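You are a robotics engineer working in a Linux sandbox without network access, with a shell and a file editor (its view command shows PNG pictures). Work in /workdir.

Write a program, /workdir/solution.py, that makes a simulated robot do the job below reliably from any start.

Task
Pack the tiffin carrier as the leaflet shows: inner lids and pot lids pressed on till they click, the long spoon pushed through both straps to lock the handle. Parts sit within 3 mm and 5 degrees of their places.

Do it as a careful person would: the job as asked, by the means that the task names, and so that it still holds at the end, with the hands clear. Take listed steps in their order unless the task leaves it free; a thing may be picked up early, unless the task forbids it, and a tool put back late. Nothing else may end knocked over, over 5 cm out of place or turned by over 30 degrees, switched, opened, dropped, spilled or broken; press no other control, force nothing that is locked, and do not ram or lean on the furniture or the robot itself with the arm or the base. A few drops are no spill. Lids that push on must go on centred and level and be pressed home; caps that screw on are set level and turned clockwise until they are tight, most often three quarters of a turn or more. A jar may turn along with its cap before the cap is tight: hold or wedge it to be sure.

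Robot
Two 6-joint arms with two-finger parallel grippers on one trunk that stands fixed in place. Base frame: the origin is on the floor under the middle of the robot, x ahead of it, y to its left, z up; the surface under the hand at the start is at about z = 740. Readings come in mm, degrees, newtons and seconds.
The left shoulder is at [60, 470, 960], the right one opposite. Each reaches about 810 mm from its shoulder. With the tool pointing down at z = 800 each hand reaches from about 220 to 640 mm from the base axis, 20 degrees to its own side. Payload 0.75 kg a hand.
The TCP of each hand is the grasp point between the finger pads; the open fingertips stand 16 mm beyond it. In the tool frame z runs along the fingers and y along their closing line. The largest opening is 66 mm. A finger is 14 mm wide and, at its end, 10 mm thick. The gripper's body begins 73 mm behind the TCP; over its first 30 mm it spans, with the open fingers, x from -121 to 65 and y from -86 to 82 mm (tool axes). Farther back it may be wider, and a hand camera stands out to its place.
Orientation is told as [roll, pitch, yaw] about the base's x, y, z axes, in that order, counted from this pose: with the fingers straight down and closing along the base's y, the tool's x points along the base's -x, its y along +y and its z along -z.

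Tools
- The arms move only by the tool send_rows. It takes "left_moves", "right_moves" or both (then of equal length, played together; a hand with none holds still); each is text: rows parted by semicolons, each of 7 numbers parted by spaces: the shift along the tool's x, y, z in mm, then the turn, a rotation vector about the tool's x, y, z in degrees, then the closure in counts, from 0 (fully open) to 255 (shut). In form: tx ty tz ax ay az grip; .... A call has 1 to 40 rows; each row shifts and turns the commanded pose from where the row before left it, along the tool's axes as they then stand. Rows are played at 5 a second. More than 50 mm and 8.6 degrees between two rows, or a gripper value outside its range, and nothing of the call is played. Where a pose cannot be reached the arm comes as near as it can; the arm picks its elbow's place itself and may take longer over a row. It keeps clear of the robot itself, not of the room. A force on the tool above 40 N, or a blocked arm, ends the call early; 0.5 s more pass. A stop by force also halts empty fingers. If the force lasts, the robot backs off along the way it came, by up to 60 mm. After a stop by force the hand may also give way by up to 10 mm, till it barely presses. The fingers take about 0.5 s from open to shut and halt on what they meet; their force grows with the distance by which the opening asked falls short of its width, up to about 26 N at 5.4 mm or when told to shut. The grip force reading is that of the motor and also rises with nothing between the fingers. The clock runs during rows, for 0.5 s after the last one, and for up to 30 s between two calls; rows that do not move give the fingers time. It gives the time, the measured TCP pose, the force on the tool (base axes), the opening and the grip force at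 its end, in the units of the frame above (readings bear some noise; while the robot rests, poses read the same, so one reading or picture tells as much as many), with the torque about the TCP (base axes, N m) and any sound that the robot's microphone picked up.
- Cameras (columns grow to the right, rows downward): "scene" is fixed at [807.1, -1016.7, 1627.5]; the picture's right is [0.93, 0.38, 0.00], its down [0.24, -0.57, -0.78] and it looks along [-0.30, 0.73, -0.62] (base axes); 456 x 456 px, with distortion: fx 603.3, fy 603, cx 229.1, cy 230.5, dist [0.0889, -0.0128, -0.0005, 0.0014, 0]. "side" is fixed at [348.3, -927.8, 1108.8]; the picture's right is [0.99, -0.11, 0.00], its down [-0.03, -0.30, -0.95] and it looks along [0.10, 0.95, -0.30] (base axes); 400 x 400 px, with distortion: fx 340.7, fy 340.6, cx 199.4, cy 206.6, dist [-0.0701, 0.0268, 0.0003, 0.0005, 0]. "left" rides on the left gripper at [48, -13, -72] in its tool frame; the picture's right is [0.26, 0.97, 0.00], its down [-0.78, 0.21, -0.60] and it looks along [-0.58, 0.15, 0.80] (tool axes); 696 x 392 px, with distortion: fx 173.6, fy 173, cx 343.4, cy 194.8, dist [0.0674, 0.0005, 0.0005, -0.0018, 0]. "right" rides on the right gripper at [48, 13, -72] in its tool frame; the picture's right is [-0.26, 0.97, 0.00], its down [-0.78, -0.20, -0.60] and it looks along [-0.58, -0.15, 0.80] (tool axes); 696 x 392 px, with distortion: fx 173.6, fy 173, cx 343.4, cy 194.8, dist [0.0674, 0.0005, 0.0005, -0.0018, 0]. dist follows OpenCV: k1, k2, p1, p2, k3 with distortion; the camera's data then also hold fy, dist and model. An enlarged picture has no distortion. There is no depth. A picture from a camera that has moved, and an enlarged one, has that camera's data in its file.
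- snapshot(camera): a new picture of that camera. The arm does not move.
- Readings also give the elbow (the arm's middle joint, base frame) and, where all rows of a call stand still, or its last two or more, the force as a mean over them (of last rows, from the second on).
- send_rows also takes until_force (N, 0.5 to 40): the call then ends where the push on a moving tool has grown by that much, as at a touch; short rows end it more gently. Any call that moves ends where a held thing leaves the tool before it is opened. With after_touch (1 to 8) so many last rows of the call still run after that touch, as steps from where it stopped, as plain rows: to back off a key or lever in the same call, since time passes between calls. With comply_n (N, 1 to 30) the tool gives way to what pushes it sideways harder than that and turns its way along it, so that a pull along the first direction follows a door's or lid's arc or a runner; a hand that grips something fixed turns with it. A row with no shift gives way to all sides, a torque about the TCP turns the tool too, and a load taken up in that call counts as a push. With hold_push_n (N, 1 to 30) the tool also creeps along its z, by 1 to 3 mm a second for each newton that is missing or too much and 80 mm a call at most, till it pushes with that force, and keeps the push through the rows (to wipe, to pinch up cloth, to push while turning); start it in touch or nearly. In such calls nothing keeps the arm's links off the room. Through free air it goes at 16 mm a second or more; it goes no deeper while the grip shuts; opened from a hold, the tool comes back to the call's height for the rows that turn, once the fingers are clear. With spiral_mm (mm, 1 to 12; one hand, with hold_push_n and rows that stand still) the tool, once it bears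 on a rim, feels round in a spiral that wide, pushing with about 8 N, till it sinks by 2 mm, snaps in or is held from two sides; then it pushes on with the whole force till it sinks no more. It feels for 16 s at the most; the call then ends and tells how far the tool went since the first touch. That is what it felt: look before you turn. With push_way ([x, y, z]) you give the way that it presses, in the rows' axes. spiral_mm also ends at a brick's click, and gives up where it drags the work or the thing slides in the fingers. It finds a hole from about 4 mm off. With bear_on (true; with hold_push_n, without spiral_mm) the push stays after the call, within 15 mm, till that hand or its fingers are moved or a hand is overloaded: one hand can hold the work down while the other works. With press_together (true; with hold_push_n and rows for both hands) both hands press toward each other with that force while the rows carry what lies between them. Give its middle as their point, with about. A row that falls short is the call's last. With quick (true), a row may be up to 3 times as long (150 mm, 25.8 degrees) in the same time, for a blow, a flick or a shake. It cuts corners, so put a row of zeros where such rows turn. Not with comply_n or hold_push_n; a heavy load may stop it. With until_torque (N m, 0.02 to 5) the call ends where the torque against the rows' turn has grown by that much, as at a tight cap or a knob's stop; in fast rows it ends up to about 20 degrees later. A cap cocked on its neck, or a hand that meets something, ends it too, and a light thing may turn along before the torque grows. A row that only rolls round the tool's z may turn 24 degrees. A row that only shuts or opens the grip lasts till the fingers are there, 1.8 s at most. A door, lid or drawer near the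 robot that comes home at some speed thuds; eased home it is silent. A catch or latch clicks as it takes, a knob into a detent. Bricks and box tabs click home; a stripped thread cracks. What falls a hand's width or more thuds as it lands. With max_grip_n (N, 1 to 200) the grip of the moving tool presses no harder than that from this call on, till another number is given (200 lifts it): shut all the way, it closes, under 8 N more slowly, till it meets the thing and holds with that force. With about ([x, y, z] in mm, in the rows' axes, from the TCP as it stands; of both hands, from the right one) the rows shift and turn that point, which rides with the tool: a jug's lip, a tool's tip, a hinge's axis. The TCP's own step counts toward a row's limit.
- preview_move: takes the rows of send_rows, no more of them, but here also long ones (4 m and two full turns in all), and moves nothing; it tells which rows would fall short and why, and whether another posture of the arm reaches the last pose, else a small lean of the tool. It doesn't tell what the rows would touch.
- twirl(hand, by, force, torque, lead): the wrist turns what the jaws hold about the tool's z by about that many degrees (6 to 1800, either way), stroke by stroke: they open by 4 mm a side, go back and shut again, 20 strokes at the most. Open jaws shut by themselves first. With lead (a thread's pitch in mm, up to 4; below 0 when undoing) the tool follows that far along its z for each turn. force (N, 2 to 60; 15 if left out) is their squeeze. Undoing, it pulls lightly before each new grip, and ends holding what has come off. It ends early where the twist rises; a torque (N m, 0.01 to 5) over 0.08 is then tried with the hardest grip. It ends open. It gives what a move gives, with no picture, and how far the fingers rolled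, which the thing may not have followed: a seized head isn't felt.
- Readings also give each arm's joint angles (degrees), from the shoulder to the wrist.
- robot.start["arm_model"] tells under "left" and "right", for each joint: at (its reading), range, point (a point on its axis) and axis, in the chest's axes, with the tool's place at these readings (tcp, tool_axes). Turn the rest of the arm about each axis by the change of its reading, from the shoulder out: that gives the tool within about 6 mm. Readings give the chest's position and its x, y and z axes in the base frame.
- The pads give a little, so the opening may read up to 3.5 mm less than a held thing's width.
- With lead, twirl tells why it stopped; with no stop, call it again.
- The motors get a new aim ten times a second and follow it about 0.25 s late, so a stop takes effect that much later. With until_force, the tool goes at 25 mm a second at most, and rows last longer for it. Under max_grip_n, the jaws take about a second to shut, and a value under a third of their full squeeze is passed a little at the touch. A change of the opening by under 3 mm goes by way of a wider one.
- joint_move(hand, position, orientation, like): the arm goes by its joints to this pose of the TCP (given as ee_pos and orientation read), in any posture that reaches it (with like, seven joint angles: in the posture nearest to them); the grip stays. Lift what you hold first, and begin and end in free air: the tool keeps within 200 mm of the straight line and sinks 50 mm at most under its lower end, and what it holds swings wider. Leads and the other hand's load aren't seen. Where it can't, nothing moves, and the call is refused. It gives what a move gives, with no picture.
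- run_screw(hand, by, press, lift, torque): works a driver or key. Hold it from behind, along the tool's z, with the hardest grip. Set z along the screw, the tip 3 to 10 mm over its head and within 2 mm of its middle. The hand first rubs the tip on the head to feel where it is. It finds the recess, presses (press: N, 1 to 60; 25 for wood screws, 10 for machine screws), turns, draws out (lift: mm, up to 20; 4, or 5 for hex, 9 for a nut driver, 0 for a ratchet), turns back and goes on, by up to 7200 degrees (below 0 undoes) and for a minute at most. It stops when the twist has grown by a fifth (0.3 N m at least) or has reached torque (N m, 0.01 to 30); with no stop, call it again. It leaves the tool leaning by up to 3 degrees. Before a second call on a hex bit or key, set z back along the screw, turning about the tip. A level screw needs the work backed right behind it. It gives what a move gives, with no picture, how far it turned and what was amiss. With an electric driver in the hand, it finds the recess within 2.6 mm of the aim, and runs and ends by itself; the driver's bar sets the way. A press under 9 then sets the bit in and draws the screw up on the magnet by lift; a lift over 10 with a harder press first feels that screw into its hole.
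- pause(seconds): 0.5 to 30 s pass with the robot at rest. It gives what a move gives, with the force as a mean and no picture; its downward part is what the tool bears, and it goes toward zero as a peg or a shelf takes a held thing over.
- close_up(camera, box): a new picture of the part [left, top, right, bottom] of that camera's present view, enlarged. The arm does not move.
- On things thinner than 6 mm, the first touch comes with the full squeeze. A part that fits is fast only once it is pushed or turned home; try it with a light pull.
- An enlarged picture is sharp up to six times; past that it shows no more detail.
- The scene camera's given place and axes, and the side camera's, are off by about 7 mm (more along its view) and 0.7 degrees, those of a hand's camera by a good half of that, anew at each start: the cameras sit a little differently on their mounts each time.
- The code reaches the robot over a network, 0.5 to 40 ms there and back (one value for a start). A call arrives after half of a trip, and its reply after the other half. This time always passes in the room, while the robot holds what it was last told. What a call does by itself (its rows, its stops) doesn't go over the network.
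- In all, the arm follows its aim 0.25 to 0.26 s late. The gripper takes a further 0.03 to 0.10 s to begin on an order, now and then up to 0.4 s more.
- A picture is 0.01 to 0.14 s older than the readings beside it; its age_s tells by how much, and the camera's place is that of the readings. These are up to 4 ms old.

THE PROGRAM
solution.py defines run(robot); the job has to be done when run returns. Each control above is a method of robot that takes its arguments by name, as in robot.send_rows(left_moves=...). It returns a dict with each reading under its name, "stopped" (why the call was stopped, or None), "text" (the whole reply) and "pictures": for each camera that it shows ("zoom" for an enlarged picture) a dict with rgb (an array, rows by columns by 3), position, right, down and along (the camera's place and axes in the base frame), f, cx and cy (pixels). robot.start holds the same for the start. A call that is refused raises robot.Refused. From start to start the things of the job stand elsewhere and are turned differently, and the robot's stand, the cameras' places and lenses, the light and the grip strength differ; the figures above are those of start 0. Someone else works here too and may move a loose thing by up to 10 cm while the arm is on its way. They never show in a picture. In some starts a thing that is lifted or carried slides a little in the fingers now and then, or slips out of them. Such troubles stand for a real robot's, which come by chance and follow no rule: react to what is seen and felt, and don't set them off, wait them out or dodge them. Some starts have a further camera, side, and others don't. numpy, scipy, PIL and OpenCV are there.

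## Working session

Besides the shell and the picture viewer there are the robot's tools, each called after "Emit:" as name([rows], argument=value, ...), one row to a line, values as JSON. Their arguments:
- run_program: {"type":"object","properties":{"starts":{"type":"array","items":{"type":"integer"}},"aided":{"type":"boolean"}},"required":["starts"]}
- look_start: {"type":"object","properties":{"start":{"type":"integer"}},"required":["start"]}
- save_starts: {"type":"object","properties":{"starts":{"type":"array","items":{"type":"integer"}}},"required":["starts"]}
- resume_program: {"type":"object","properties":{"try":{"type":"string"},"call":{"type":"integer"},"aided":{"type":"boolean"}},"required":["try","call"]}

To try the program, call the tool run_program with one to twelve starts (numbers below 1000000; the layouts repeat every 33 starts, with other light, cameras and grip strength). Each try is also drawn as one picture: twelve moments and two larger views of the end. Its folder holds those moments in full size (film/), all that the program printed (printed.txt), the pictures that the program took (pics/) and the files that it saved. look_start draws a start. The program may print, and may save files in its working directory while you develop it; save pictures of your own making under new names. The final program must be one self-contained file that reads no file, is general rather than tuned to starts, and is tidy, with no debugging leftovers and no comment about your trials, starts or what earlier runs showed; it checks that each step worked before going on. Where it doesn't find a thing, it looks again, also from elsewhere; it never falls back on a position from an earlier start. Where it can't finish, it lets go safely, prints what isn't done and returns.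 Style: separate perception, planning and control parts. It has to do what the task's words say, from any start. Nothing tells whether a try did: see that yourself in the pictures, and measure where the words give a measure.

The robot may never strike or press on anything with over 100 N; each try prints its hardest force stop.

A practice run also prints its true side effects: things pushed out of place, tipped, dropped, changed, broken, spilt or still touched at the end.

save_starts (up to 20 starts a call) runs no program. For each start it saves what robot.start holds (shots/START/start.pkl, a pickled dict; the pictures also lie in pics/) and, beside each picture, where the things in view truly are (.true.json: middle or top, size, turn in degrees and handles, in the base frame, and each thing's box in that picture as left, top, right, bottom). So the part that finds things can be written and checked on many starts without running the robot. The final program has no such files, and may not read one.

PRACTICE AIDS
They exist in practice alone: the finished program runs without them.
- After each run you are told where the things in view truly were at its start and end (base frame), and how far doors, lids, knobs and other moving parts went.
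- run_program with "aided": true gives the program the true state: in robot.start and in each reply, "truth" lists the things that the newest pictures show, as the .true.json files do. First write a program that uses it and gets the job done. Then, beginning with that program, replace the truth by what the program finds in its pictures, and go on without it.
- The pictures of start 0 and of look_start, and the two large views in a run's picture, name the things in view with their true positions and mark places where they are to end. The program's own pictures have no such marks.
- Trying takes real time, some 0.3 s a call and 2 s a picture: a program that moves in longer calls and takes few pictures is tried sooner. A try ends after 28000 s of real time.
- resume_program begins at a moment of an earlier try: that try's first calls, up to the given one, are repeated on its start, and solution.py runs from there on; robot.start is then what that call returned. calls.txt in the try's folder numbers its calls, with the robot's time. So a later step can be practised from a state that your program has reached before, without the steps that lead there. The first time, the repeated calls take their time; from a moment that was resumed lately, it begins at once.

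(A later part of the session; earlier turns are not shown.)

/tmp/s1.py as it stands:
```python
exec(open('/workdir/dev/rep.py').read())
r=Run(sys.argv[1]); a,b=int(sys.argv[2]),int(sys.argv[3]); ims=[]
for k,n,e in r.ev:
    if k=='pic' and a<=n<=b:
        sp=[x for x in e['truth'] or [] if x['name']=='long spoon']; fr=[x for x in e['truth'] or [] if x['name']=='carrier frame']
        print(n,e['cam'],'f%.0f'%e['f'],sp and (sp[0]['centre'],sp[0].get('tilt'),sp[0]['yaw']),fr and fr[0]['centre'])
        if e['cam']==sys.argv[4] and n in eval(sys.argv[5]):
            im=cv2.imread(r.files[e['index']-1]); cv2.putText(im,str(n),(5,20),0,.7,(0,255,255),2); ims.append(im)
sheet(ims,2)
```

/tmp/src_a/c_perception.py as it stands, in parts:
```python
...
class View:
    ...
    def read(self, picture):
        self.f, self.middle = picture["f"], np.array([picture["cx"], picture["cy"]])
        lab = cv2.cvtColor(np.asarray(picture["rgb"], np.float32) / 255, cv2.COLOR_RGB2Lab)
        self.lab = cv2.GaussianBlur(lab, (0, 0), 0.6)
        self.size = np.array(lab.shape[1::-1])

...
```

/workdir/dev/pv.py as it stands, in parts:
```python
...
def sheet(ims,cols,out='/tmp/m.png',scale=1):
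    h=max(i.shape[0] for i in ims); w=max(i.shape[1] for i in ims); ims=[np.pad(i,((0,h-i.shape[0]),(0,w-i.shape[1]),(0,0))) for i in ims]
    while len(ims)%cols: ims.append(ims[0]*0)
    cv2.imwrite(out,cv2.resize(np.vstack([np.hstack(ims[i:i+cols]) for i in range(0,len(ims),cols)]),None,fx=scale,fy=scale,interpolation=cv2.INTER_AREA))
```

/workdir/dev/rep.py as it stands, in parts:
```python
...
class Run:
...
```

View /tmp/m.png

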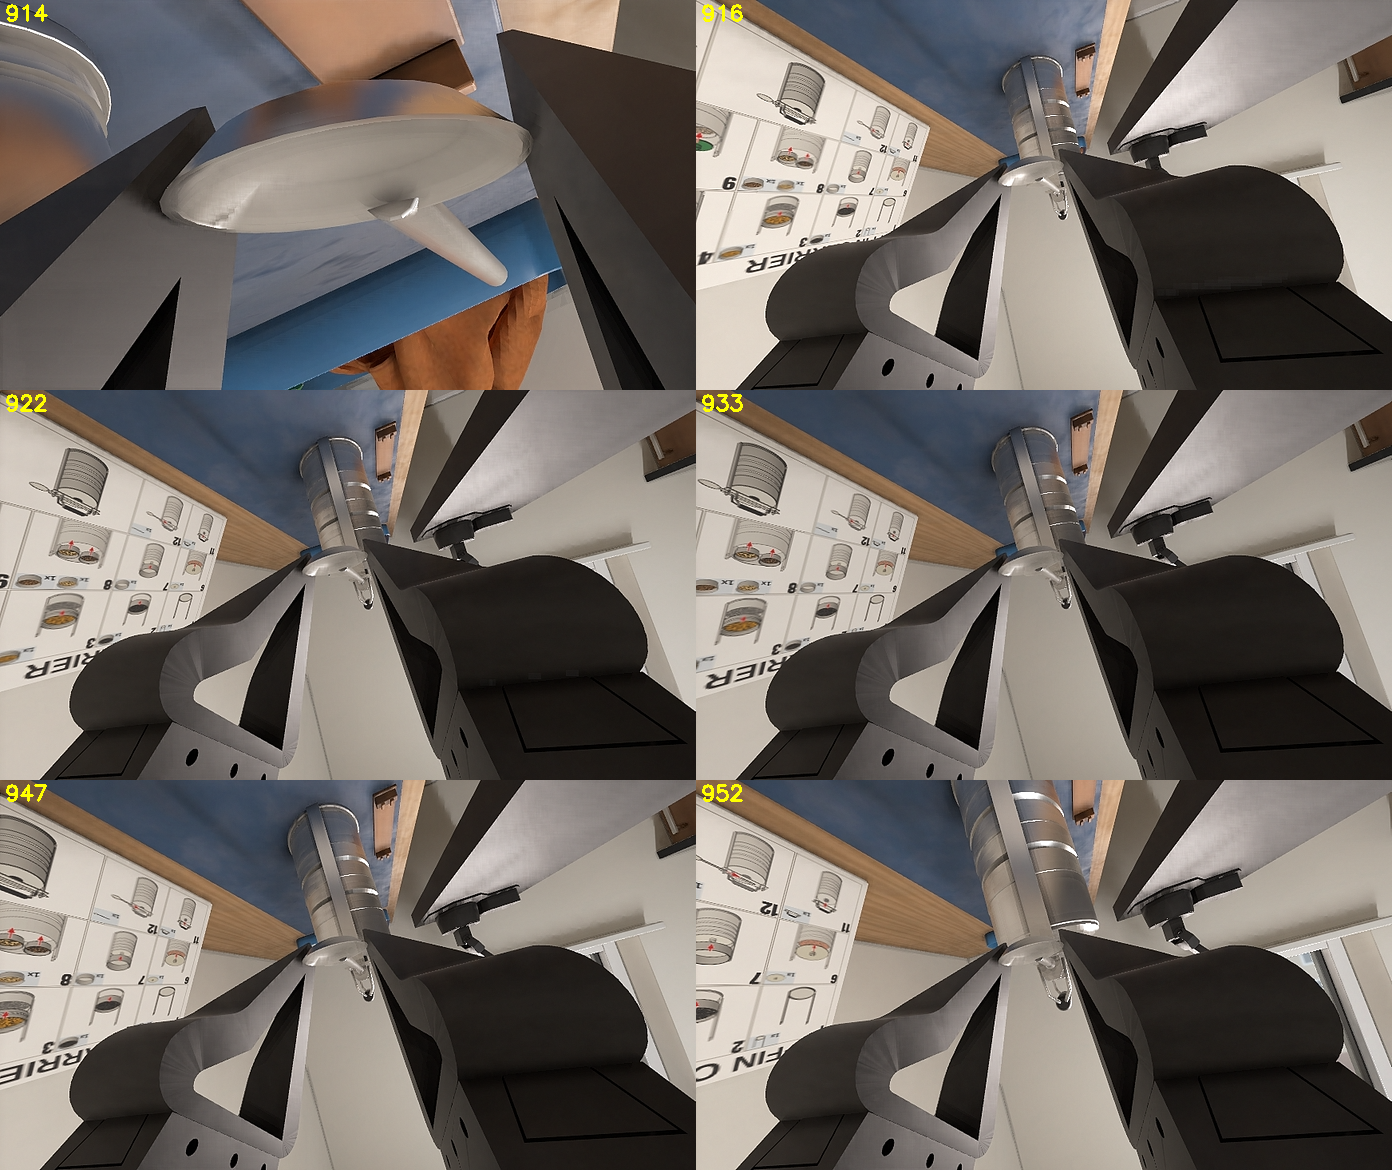

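```bash
cd /workdir; for s in 58 59 62 65 36 51 34 48 52 56 61; do echo "--- $s"; grep -A400 -m1 "== pick spoon" runs/030_start$s/log.txt | grep -v "glide\|route\|carrier went 0.0" | sed 's/  */ /g; s/^\[[0-9]* \([0-9]*\)\]/\1/; s/stack.*| //; s/ fr (.*) \S* \S* W/ W/; s/seen-survey ([^)]*)//; s/frame (.*) \S* //' | cut -c1-150; done
```

```text
--- 58
945 == pick spoon right rating 26 tilt 39 heading 85>89 
964 grasp:  tool err (-0.6 -0.4 1.3) width 27.9 136/94 270/91
966 lifted hand(-0.8 -0.7 -0.0)(2.4 -0.1 -0.1) lean 8.4/10 w 27.9 121/95
972 align* (-11.0 -175.1 -2.5) ERR(-1.4 -2.1 1.5) hand(1.7 0.0 -0.1)(-1.0 -0.7 0.1) lean 1.6/2 W2 W11 583/60 408/84 =410/86
977 align* (-2.7 -154.9 -0.4) ERR(-1.2 -1.9 0.6) hand(0.2 0.2 -0.9)(-0.2 -0.6 -0.3) lean 0.7/1 W2 W9 458/66 416/80 =425/89
992 align* (1.2 -34.9 0.6) ERR(-0.2 -3.9 2.6) hand(0.0 0.0 -0.0)(-0.0 -0.0 -0.0) lean 0.6/0 W2 W5 421/70 FAIL311/54 =FAIL318/56
1007 inspect True (-0.7 1.5 1.3) 11.0 TRUE(-3.0 0.2 -3.0) tilt 11 W2 W5 658/78 389/64 =391/65
1014 end cpu 242
--- 59
1259 == pick spoon right rating 22 tilt 50 heading 78>94 
1279 grasp:  tool err (-1.0 0.2 1.3) width 28.6 134/97 265/95
1282 lifted hand(-0.3 -0.3 -0.3)(-0.1 0.1 -0.5) lean 10.5/11 w 28.6 70/87
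1287 align* (7.4 -176.4 -5.2) ERR(1.4 -0.4 2.8) hand(0.5 -0.0 -0.4)(-0.7 -0.3 -0.0) lean 0.9/1 W3 WFAIL18 536/70 225/72 =263/68
1292 align* (8.8 -155.0 -1.5) ERR(1.0 -0.0 2.5) hand(-0.4 0.3 -0.3)(-0.4 -0.3 0.0) lean 0.9/0 W2 WFAIL4 499/78 215/72 =197/73
1300 carrier went 2.0
1303 align* (5.5 -158.0 -0.3) ERR(1.5 0.1 2.7) hand(0.0 -0.1 0.1)(-0.4 0.1 -0.0) lean 0.1/1 W4 WFAIL4 522/77 233/73 =186/73
1319 align* (2.5 -34.4 0.8) ERR(0.4 -1.4 2.8) hand(0.0 0.0 -0.0)(0.0 -0.0 0.0) lean 0.5/1 W2 WFAIL2 420/71 213/75 =211/84
1332 inspect False (-2.0 0.9 -2.3) 9.0 TRUE(-1.0 0.1 -3.0) tilt 11 W2 WFAIL3 657/70 175/73 =165/78
1332 == pick spoon right rating 32 tilt 16 heading 92>92 again
1342 inspect True (-1.0 0.6 -1.3) 8.5 TRUE(-1.0 0.0 -3.0) tilt 11 499/77 W3 WFAIL3 634/72 234/81 =223/83
1352 end cpu 314
--- 62
902 == pick spoon right rating 25 tilt 40 heading 84>90 
920 grasp:  tool err (-0.3 0.1 0.7) width 27.6 134/91 268/91
922 lifted hand(-0.7 -0.0 -0.3)(1.4 0.3 -0.5) lean 10.5/12 w 27.6 123/91
928 align* (-4.4 -172.5 -1.6) ERR(-1.6 0.5 1.4) hand(0.4 0.3 0.0)(-0.6 -0.2 0.2) lean 0.7/2 W2 WFAIL3 526/68 312/80 =309/80
931 align* (-0.4 -156.2 -0.2) ERR(-1.7 -0.2 1.8) hand(0.2 -0.0 -0.2)(-0.5 -0.2 -0.1) lean 0.7/1 W3 WFAIL0 562/68 299/82 =295/83
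946 align* (0.6 -34.8 0.6) ERR(0.3 -1.8 1.6) hand(0.0 -0.0 -0.0)(-0.0 -0.0 -0.0) lean 0.3/1 W3 WFAIL2 527/72 206/71 =207/78
960 inspect True (-0.5 1.0 1.0) 11.7 TRUE(-2.0 0.2 -3.0) tilt 11 W3 W2 586/76 319/61 =318/70
966 end cpu 209
--- 65
1002 == pick spoon right rating 24 tilt 40 heading 82>88 
1019 grasp:  tool err (-1.4 -0.8 0.5) width 28.1 136/94 270/96
1022 lifted hand(-0.8 0.4 -0.3)(0.7 -0.1 0.2) lean 11.3/12 w 28.1 123/91
1027 align* (-6.6 -170.9 -5.4) ERR(0.3 0.1 2.6) hand(-0.5 -0.3 -6.6)(-0.5 -4.4 0.2) lean 3.5/3 W6 W9 520/62 463/61 =390/74
1031 align* (-3.8 -158.6 -4.3) ERR(0.2 -1.6 -0.3) hand(1.8 -0.1 -0.7)(-0.4 -1.0 -0.3) lean 1.3/1 W2 W8 500/72 FAIL409/58 =366/73
1044 carrier went 3.5
1047 align* (-5.9 -154.9 -2.9) ERR(0.2 -0.9 1.1) hand(-0.8 -0.1 -2.0)(-0.7 -1.3 0.4) lean 1.8/1 W4 W1 522/70 368/73 =329/82
1055 carrier went 1.5
1057 align* (-6.3 -154.5 -0.7) ERR(0.1 0.5 2.3) hand(-1.9 0.1 -0.8)(-0.1 -0.2 -0.2) lean 0.8/0 W3 W8 530/66 405/63 =365/73
1074 align* (-0.7 -33.8 -1.6) ERR(0.7 -0.8 1.4) hand(0.0 0.0 -0.0)(-0.0 -0.0 -0.0) lean 0.2/0 W1 W3 390/78 FAIL315/54 =314/65
1089 inspect False (-2.1 -0.4 -0.3) 1.0 TRUE(-2.0 -0.3 -3.0) tilt 1 W3 W4 576/74 386/73 =382/71
1089 == pick spoon right rating 31 tilt 30 heading 90>91 again
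1101 inspect True (-1.5 -0.3 -0.4) 0.9 TRUE(-2.0 -0.4 -3.0) tilt 1 481/77 W2 W3 595/74 326/75 =328/72
1111 end cpu 310
--- 36
1177 == pick spoon right rating 22 tilt 50 heading 78>91 
1195 grasp:  tool err (-0.4 -0.6 1.2) width 27.3 134/93 267/90
1197 lifted hand(-0.3 -0.7 0.4)(0.4 0.0 0.3) lean 10.5/11 w 27.3 84/92
1203 align* (-1.6 -172.4 1.7) ERR(1.6 0.6 1.7) hand(1.1 -0.1 0.2)(-0.4 -0.0 0.2) lean 0.3/0 W2 W7 560/71 277/73 =280/75
1209 align* (2.6 -156.3 -0.6) ERR(0.8 -0.3 1.4) hand(0.5 0.1 -0.4)(-1.0 -0.3 -0.4) lean 0.6/2 W1 W1 451/70 271/72 =297/73
1226 align* (0.9 -33.2 -0.4) ERR(1.1 -0.2 2.6) hand(0.0 0.0 0.0)(0.0 -0.0 -0.0) lean 0.7/2 W3 W2 357/82 FAIL275/50 =FAIL269/50
1243 inspect True (-1.3 -0.4 1.6) 10.7 TRUE(0.0 0.9 -3.0) tilt 11 W2 W1 680/83 404/68 =400/69
1250 end cpu 277
--- 51
930 == pick spoon right rating 21 tilt 50 heading 77>90 
950 grasp:  tool err (0.6 -0.0 0.9) width 27.5 134/97 267/95
953 lifted hand(-0.4 -1.1 -0.2)(-0.2 -0.1 0.2) lean 11.1/11 w 27.5 76/89
959 align* (-3.2 -169.4 4.6) ERR(-0.2 -1.4 1.6) hand(1.7 0.2 -1.2)(2.6 -0.8 -0.0) lean 3.2/7 W4 W6 506/81 361/77 =329/77
964 align* (1.4 -156.5 -2.2) ERR(0.5 -2.5 1.8) hand(1.5 0.5 -0.9)(-3.0 0.3 0.2) lean 3.0/4 W3 W5 489/71 346/78 =307/79
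979 align* (0.4 -34.2 -0.2) ERR(-0.5 -3.2 0.8) hand(-0.0 -0.0 -0.0)(-0.0 -0.0 0.0) lean 0.3/8 W2 W4 333/78 FAIL304/50 =303/65
995 inspect False (-2.1 2.8 -0.4) 11.9 TRUE(-3.0 2.0 -3.0) tilt 11 W3 W4 584/83 396/69 =396/71
995 == pick spoon right rating 32 tilt 8 heading 89>90 again
1005 inspect False (-2.4 1.0 -2.1) 12.0 TRUE(-3.0 1.9 -3.0) tilt 11 452/78 W3 W4 655/78 359/83 =359/84
1013 grasp:  tool err (-3.1 -0.0 -0.6) width 27.4 
1019 inspect True (-1.5 1.0 -3.4) 11.5 TRUE(-1.0 -0.1 -3.0) tilt 11 W3 W2 656/76 291/76 =262/80
1025 end cpu 255
--- 34
1323 == pick spoon right rating 22 tilt 40 heading 84>94 
1347 grasp:  tool err (-0.1 0.1 1.2) width 28.2 136/87 270/88
1350 lifted hand(-0.6 -0.7 0.9)(-0.2 0.8 0.1) lean 11.1/12 w 28.2 122/94
1355 align* (11.0 -171.7 4.1) ERR(-0.6 1.3 2.1) hand(-1.4 0.4 -1.0)(1.5 -0.2 0.4) lean 1.4/1 W3 W2 550/66 FAIL419/56 =423/66
1365 align* (11.4 -153.6 -1.2) ERR(1.0 1.4 1.8) hand(-0.7 0.2 -1.6)(0.8 -0.9 -0.1) lean 1.8/2 W3 W4 534/66 405/67 =407/71
1383 align* (3.8 -33.0 0.6) ERR(0.5 2.1 2.6) hand(-0.0 0.0 -0.0)(0.0 0.0 0.0) lean 0.7/3 W3 WFAIL2 455/75 FAIL216/36 =FAIL216/36
1391 carrier went 0.5
1392 carrier went 0.5
1398 inspect True (1.5 -0.3 2.2) 10.8 TRUE(2.1 0.1 -3.0) tilt 11 W3 WFAIL2 635/76 295/71 =295/72
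1406 end cpu 413
--- 48
951 == pick spoon right rating 27 tilt 40 heading 86>89 
970 grasp:  tool err (-0.1 -0.0 0.7) width 28.1 134/85 268/86
972 lifted hand(-0.4 -0.5 0.9)(1.8 0.4 -0.2) lean 9.7/12 w 28.1 114/94
978 align* (-2.5 -174.9 -1.0) ERR(0.2 -0.9 3.0) hand(0.9 0.1 -0.3)(0.3 -0.5 0.2) lean 0.3/2 W3 WFAIL2 492/67 323/78 =342/76
982 align* (-1.2 -155.6 -1.5) ERR(0.4 -0.6 1.5) hand(0.2 0.0 -0.4)(-0.3 -0.2 -0.0) lean 0.8/3 W2 WFAIL16 499/68 309/77 =316/78
997 align* (0.4 -34.9 1.7) ERR(1.1 -1.9 3.7) hand(0.0 0.0 -0.0)(0.0 0.0 -0.0) lean 0.7/2 W2 WFAIL3 428/77 FAIL216/51 =FAIL217/59
1012 inspect False (-1.4 3.5 -0.2) 12.3 TRUE(-2.0 0.2 -3.0) tilt 11 W2 W3 706/71 336/72 =329/72
1012 == pick spoon right rating 32 tilt 16 heading 88>89 again
1021 inspect False (-2.4 1.3 -2.1) 11.2 TRUE(-2.0 0.3 -3.0) tilt 11 446/74 W3 WFAIL2 639/69 202/69 =188/73
1029 grasp:  tool err (-2.6 -0.9 0.2) width 28.0 
1035 inspect True (-1.6 0.2 1.2) 11.5 TRUE(-2.0 -0.7 -3.0) tilt 11 W3 W3 670/75 342/71 =345/73
1042 end cpu 210
--- 52
1058 == pick spoon right rating 24 tilt 40 heading 83>90 
1078 grasp:  tool err (-0.3 0.2 1.5) width 27.5 134/94 268/95
1081 lifted hand(-0.3 -0.2 0.5)(-0.0 0.1 -0.2) lean 11.0/12 w 27.5 121/99
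1087 align* (-6.4 -176.5 0.7) ERR(0.0 3.6 1.7) hand(-0.9 0.3 -0.0)(0.2 0.4 0.1) lean 1.2/1 W3 WFAIL3 560/63 368/61 =371/64
1091 align* (-1.5 -156.0 -0.6) ERR(0.4 2.0 1.4) hand(-0.7 0.1 -1.0)(0.4 -0.4 0.1) lean 1.0/1 W3 WFAIL14 585/62 349/68 =350/77
1106 align* (-0.7 -34.8 -1.5) ERR(1.3 1.2 1.5) hand(0.0 -0.0 -0.0)(-0.0 -0.0 0.0) lean 0.7/1 W2 WFAIL1 609/74 179/62 =181/71
1120 inspect False (0.3 5.5 0.4) 12.0 TRUE(0.9 2.0 -3.0) tilt 11 W2 WFAIL2 660/68 260/65 =271/71
1120 == pick spoon right rating 29 tilt 30 heading 90>88 again
1130 inspect True (-0.0 -0.1 -1.4) 12.5 TRUE(1.0 0.9 -3.0) tilt 11 485/74 W3 WFAIL0 661/69 178/66 =191/62
1140 end cpu 357
--- 56
1325 == pick spoon right rating 20 tilt 50 heading 80>1 
1344 grasp:  tool err (-0.3 -1.2 -0.3) width 28.3 134/97 265/94
1346 lifted hand(-0.3 -3.8 1.7)(-0.2 0.8 3.4) lean 10.9/10 w 28.3 78/61
1356 align* (-171.5 -10.9 -7.2) ERR(5.5 -0.2 -0.2) hand(0.3 4.1 -3.0)(0.0 -1.8 -2.2) lean 2.8/3 W2 W3 385/78 FAIL351/53 =352/69
1367 align* (-160.2 -5.3 -0.4) ERR(-0.2 -0.7 0.6) hand(2.3 -0.2 -0.6)(0.5 -0.8 0.1) lean 1.2/1 W6 W8 452/86 344/69 =340/77
1385 align* (-33.4 -0.8 0.9) ERR(0.7 -0.2 2.9) hand(0.0 0.0 -0.0)(-0.0 0.0 -0.0) lean 0.2/1 W2 W6 397/84 FAIL320/43 =FAIL320/43
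1401 inspect True (-1.2 -1.1 -1.9) 1.8 TRUE(-1.0 -1.3 -3.0) tilt 2 W2 W5 569/78 394/75 =398/77
1410 end cpu 327
--- 61
994 == pick spoon right rating 25 tilt 40 heading 84>91 
1016 grasp:  tool err (-0.8 -0.2 -0.2) width 27.5 134/98 268/96
1018 lifted hand(-0.6 -0.6 -0.7)(0.9 -0.1 0.1) lean 9.8/11 w 27.5 123/98
1024 align* (7.2 -173.6 6.4) ERR(0.2 1.4 2.4) hand(-0.2 0.2 -0.2)(0.5 -0.1 0.1) lean 0.5/2 W4 W3 569/77 451/81 =450/88
1029 align* (3.8 -155.7 -0.2) ERR(-0.2 2.3 1.8) hand(-0.9 0.2 -0.5)(-0.5 -0.1 0.0) lean 0.5/1 W4 W3 554/78 431/81 =430/89
1039 align* (2.6 -156.7 -0.2) ERR(0.6 1.3 1.8) hand(0.1 -0.0 -0.2)(0.2 -0.1 0.1) lean 0.9/1 W4 W4 596/77 431/83 =432/85
1048 carrier went 0.5
1051 align* (1.7 -155.7 0.2) ERR(-0.2 1.3 2.2) hand(0.1 0.0 -0.1)(-0.2 -0.1 0.0) lean 0.5/1 W5 W3 580/75 433/81 =440/85
1062 align* (2.5 -156.2 0.4) ERR(-0.4 1.8 2.4) hand(0.1 -0.2 0.0)(0.3 -0.1 -0.0) lean 0.9/1 W5 W4 600/74 431/74 =438/83
1072 carrier went 1.0
1073 carrier went 1.0
1076 carrier went 1.0
1080 align* (1.7 -33.8 -0.0) ERR(-0.1 0.2 2.0) hand(-0.0 -0.0 0.0)(-0.0 0.0 -0.0) lean 0.8/1 W4 W3 472/84 268/69 =263/74
1097 inspect True (-1.2 -0.3 1.4) 10.7 TRUE(-1.0 0.8 -3.0) tilt 11 W5 W3 612/78 324/77 =325/82
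1106 end cpu 352
```

```bash
cd /workdir; python3 /tmp/s1.py 030_start57 910 960 right "[914,917,923,953]" >/dev/null; cp /tmp/m.png /tmp/m1.png; grep -n "== pick spoon" -A3 runs/030_start51/log.txt | head -4 | cut -c1-60; cat > /tmp/s2.py <<'E'
exec(open('/workdir/dev/rep.py').read())
ims=[]
for name in sys.argv[1:]:
    r=Run(name); n0=[n for n,e in r.follow if e['step']=='spoon'][0]; sel=[]
    for k,n,e in r.ev:
        if k=='pic' and n>n0 and e['cam']=='right' and e['f']>900: sel.append((n,e))
    for n,e in sel[:4]:
        im=cv2.resize(cv2.imread(r.files[e['index']-1]),None,fx=.55,fy=.55,interpolation=cv2.INTER_AREA); cv2.putText(im,name[4:]+' %d'%n,(5,20),0,.6,(0,255,255),2); ims.append(im)
sheet(ims,4)
E
python3 /tmp/s2.py 030_start57 030_start51 030_start36 030_start65 030_start61
```

```text
186:[710 930] == pick spoon right rating 21 tilt 50 heading 
187-[722 950]      glide (-0.1 -0.1 -0.3)
188-[723 950]    grasp: seen-survey (0.8 1.6 1.2) tool err (
189-[726 953]    lifted hand(-0.4 -1.1 -0.2)(-0.2 -0.1 0.2) 
```

View /tmp/m.png

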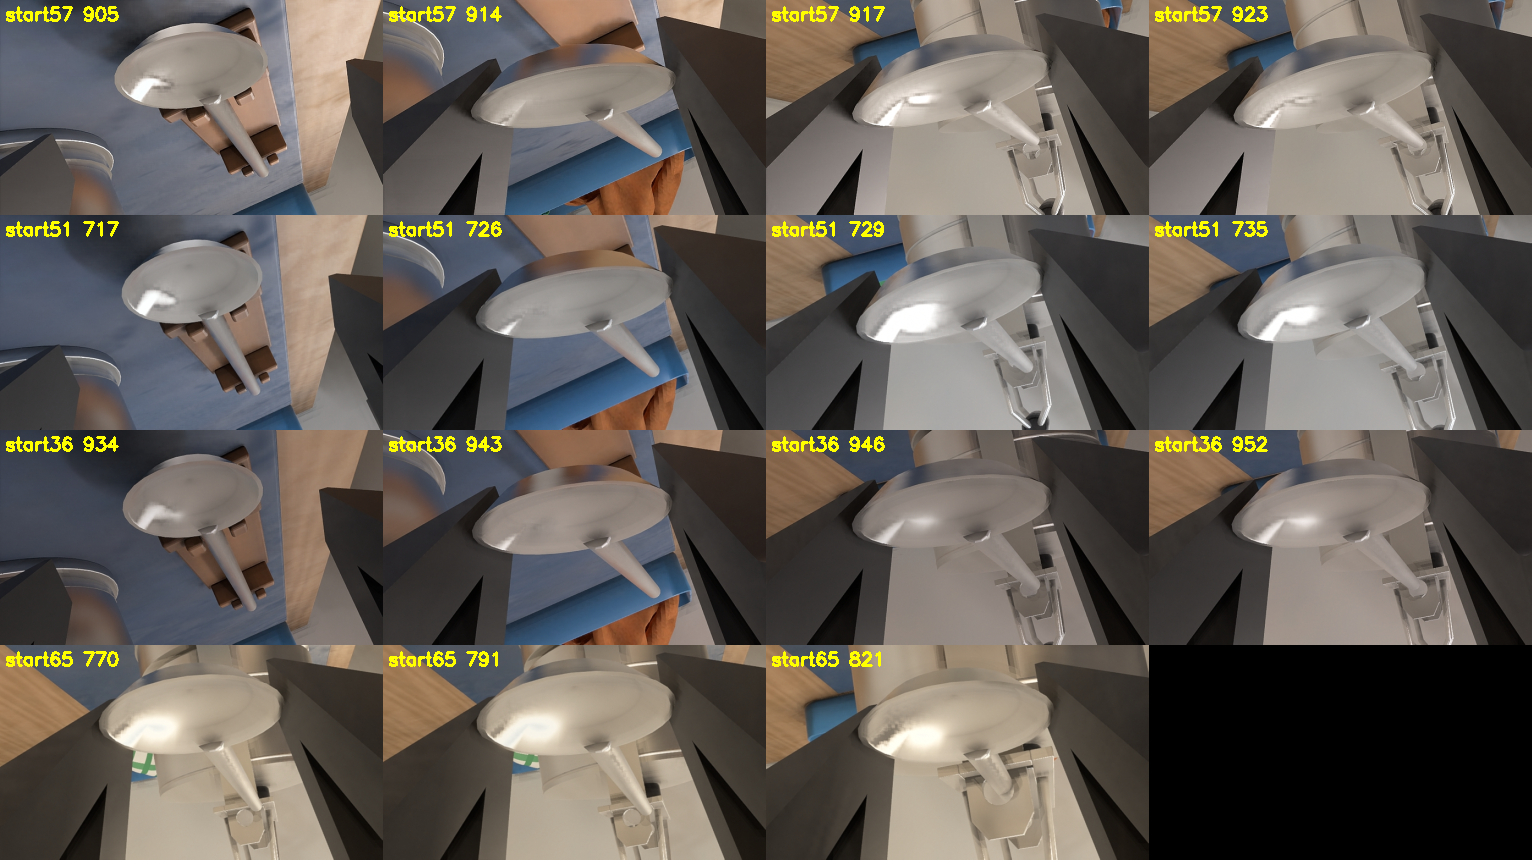

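```bash
cd /workdir; python3 /tmp/s1.py 030_start57 910 960 right "[923,953]" >/dev/null; cp /tmp/m.png /tmp/m1.png; python3 /tmp/s1.py 030_start57 954 958 left "[954,957]" > /dev/null; python3 - <<'E'
import cv2,numpy as np
a,b=cv2.imread('/tmp/m1.png'),cv2.imread('/tmp/m.png'); cv2.imwrite('/tmp/m.png',np.vstack([a,b]))
E
sed -n 950,961p runs/030_start57/calls.txt | cut -c1-330
```

```text
950 1186.7 s send_rows
951 1187.6 s send_rows
952 1187.6 s close_up
953 1187.6 s close_up
954 1187.7 s close_up
955 1187.7 s close_up
956 1190.1 s close_up
957 1190.1 s close_up
958 1190.2 s close_up
959 1191.3 s send_rows
960 1192.0 s send_rows
961 1193.0 s send_rows
```

View /tmp/m.png

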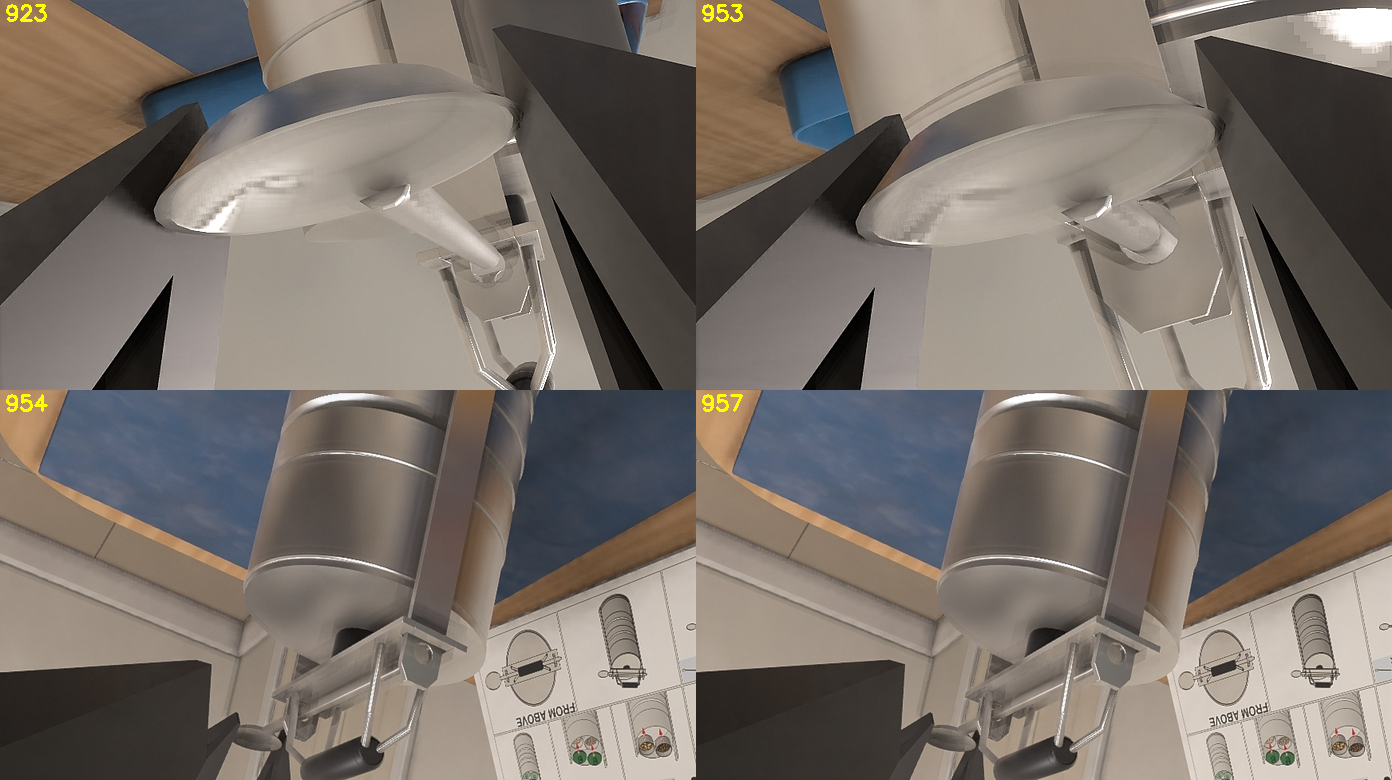

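```bash
cd /workdir; ls; wc src/*
```

```text
dev
log.txt
pics
runs
shots
solution.py
src
src_023
src_026
src_028
start0
   218   1072   7746 src/a_geometry.py
   317   1836  13834 src/b_things.py
   326   1748  15226 src/c_perception.py
   430   2715  22963 src/d_finding.py
   458   2928  23730 src/e_planning.py
   155    838   7355 src/f_control.py
   539   2824  25493 src/g_job.py
  2443  13961 116347 total
```

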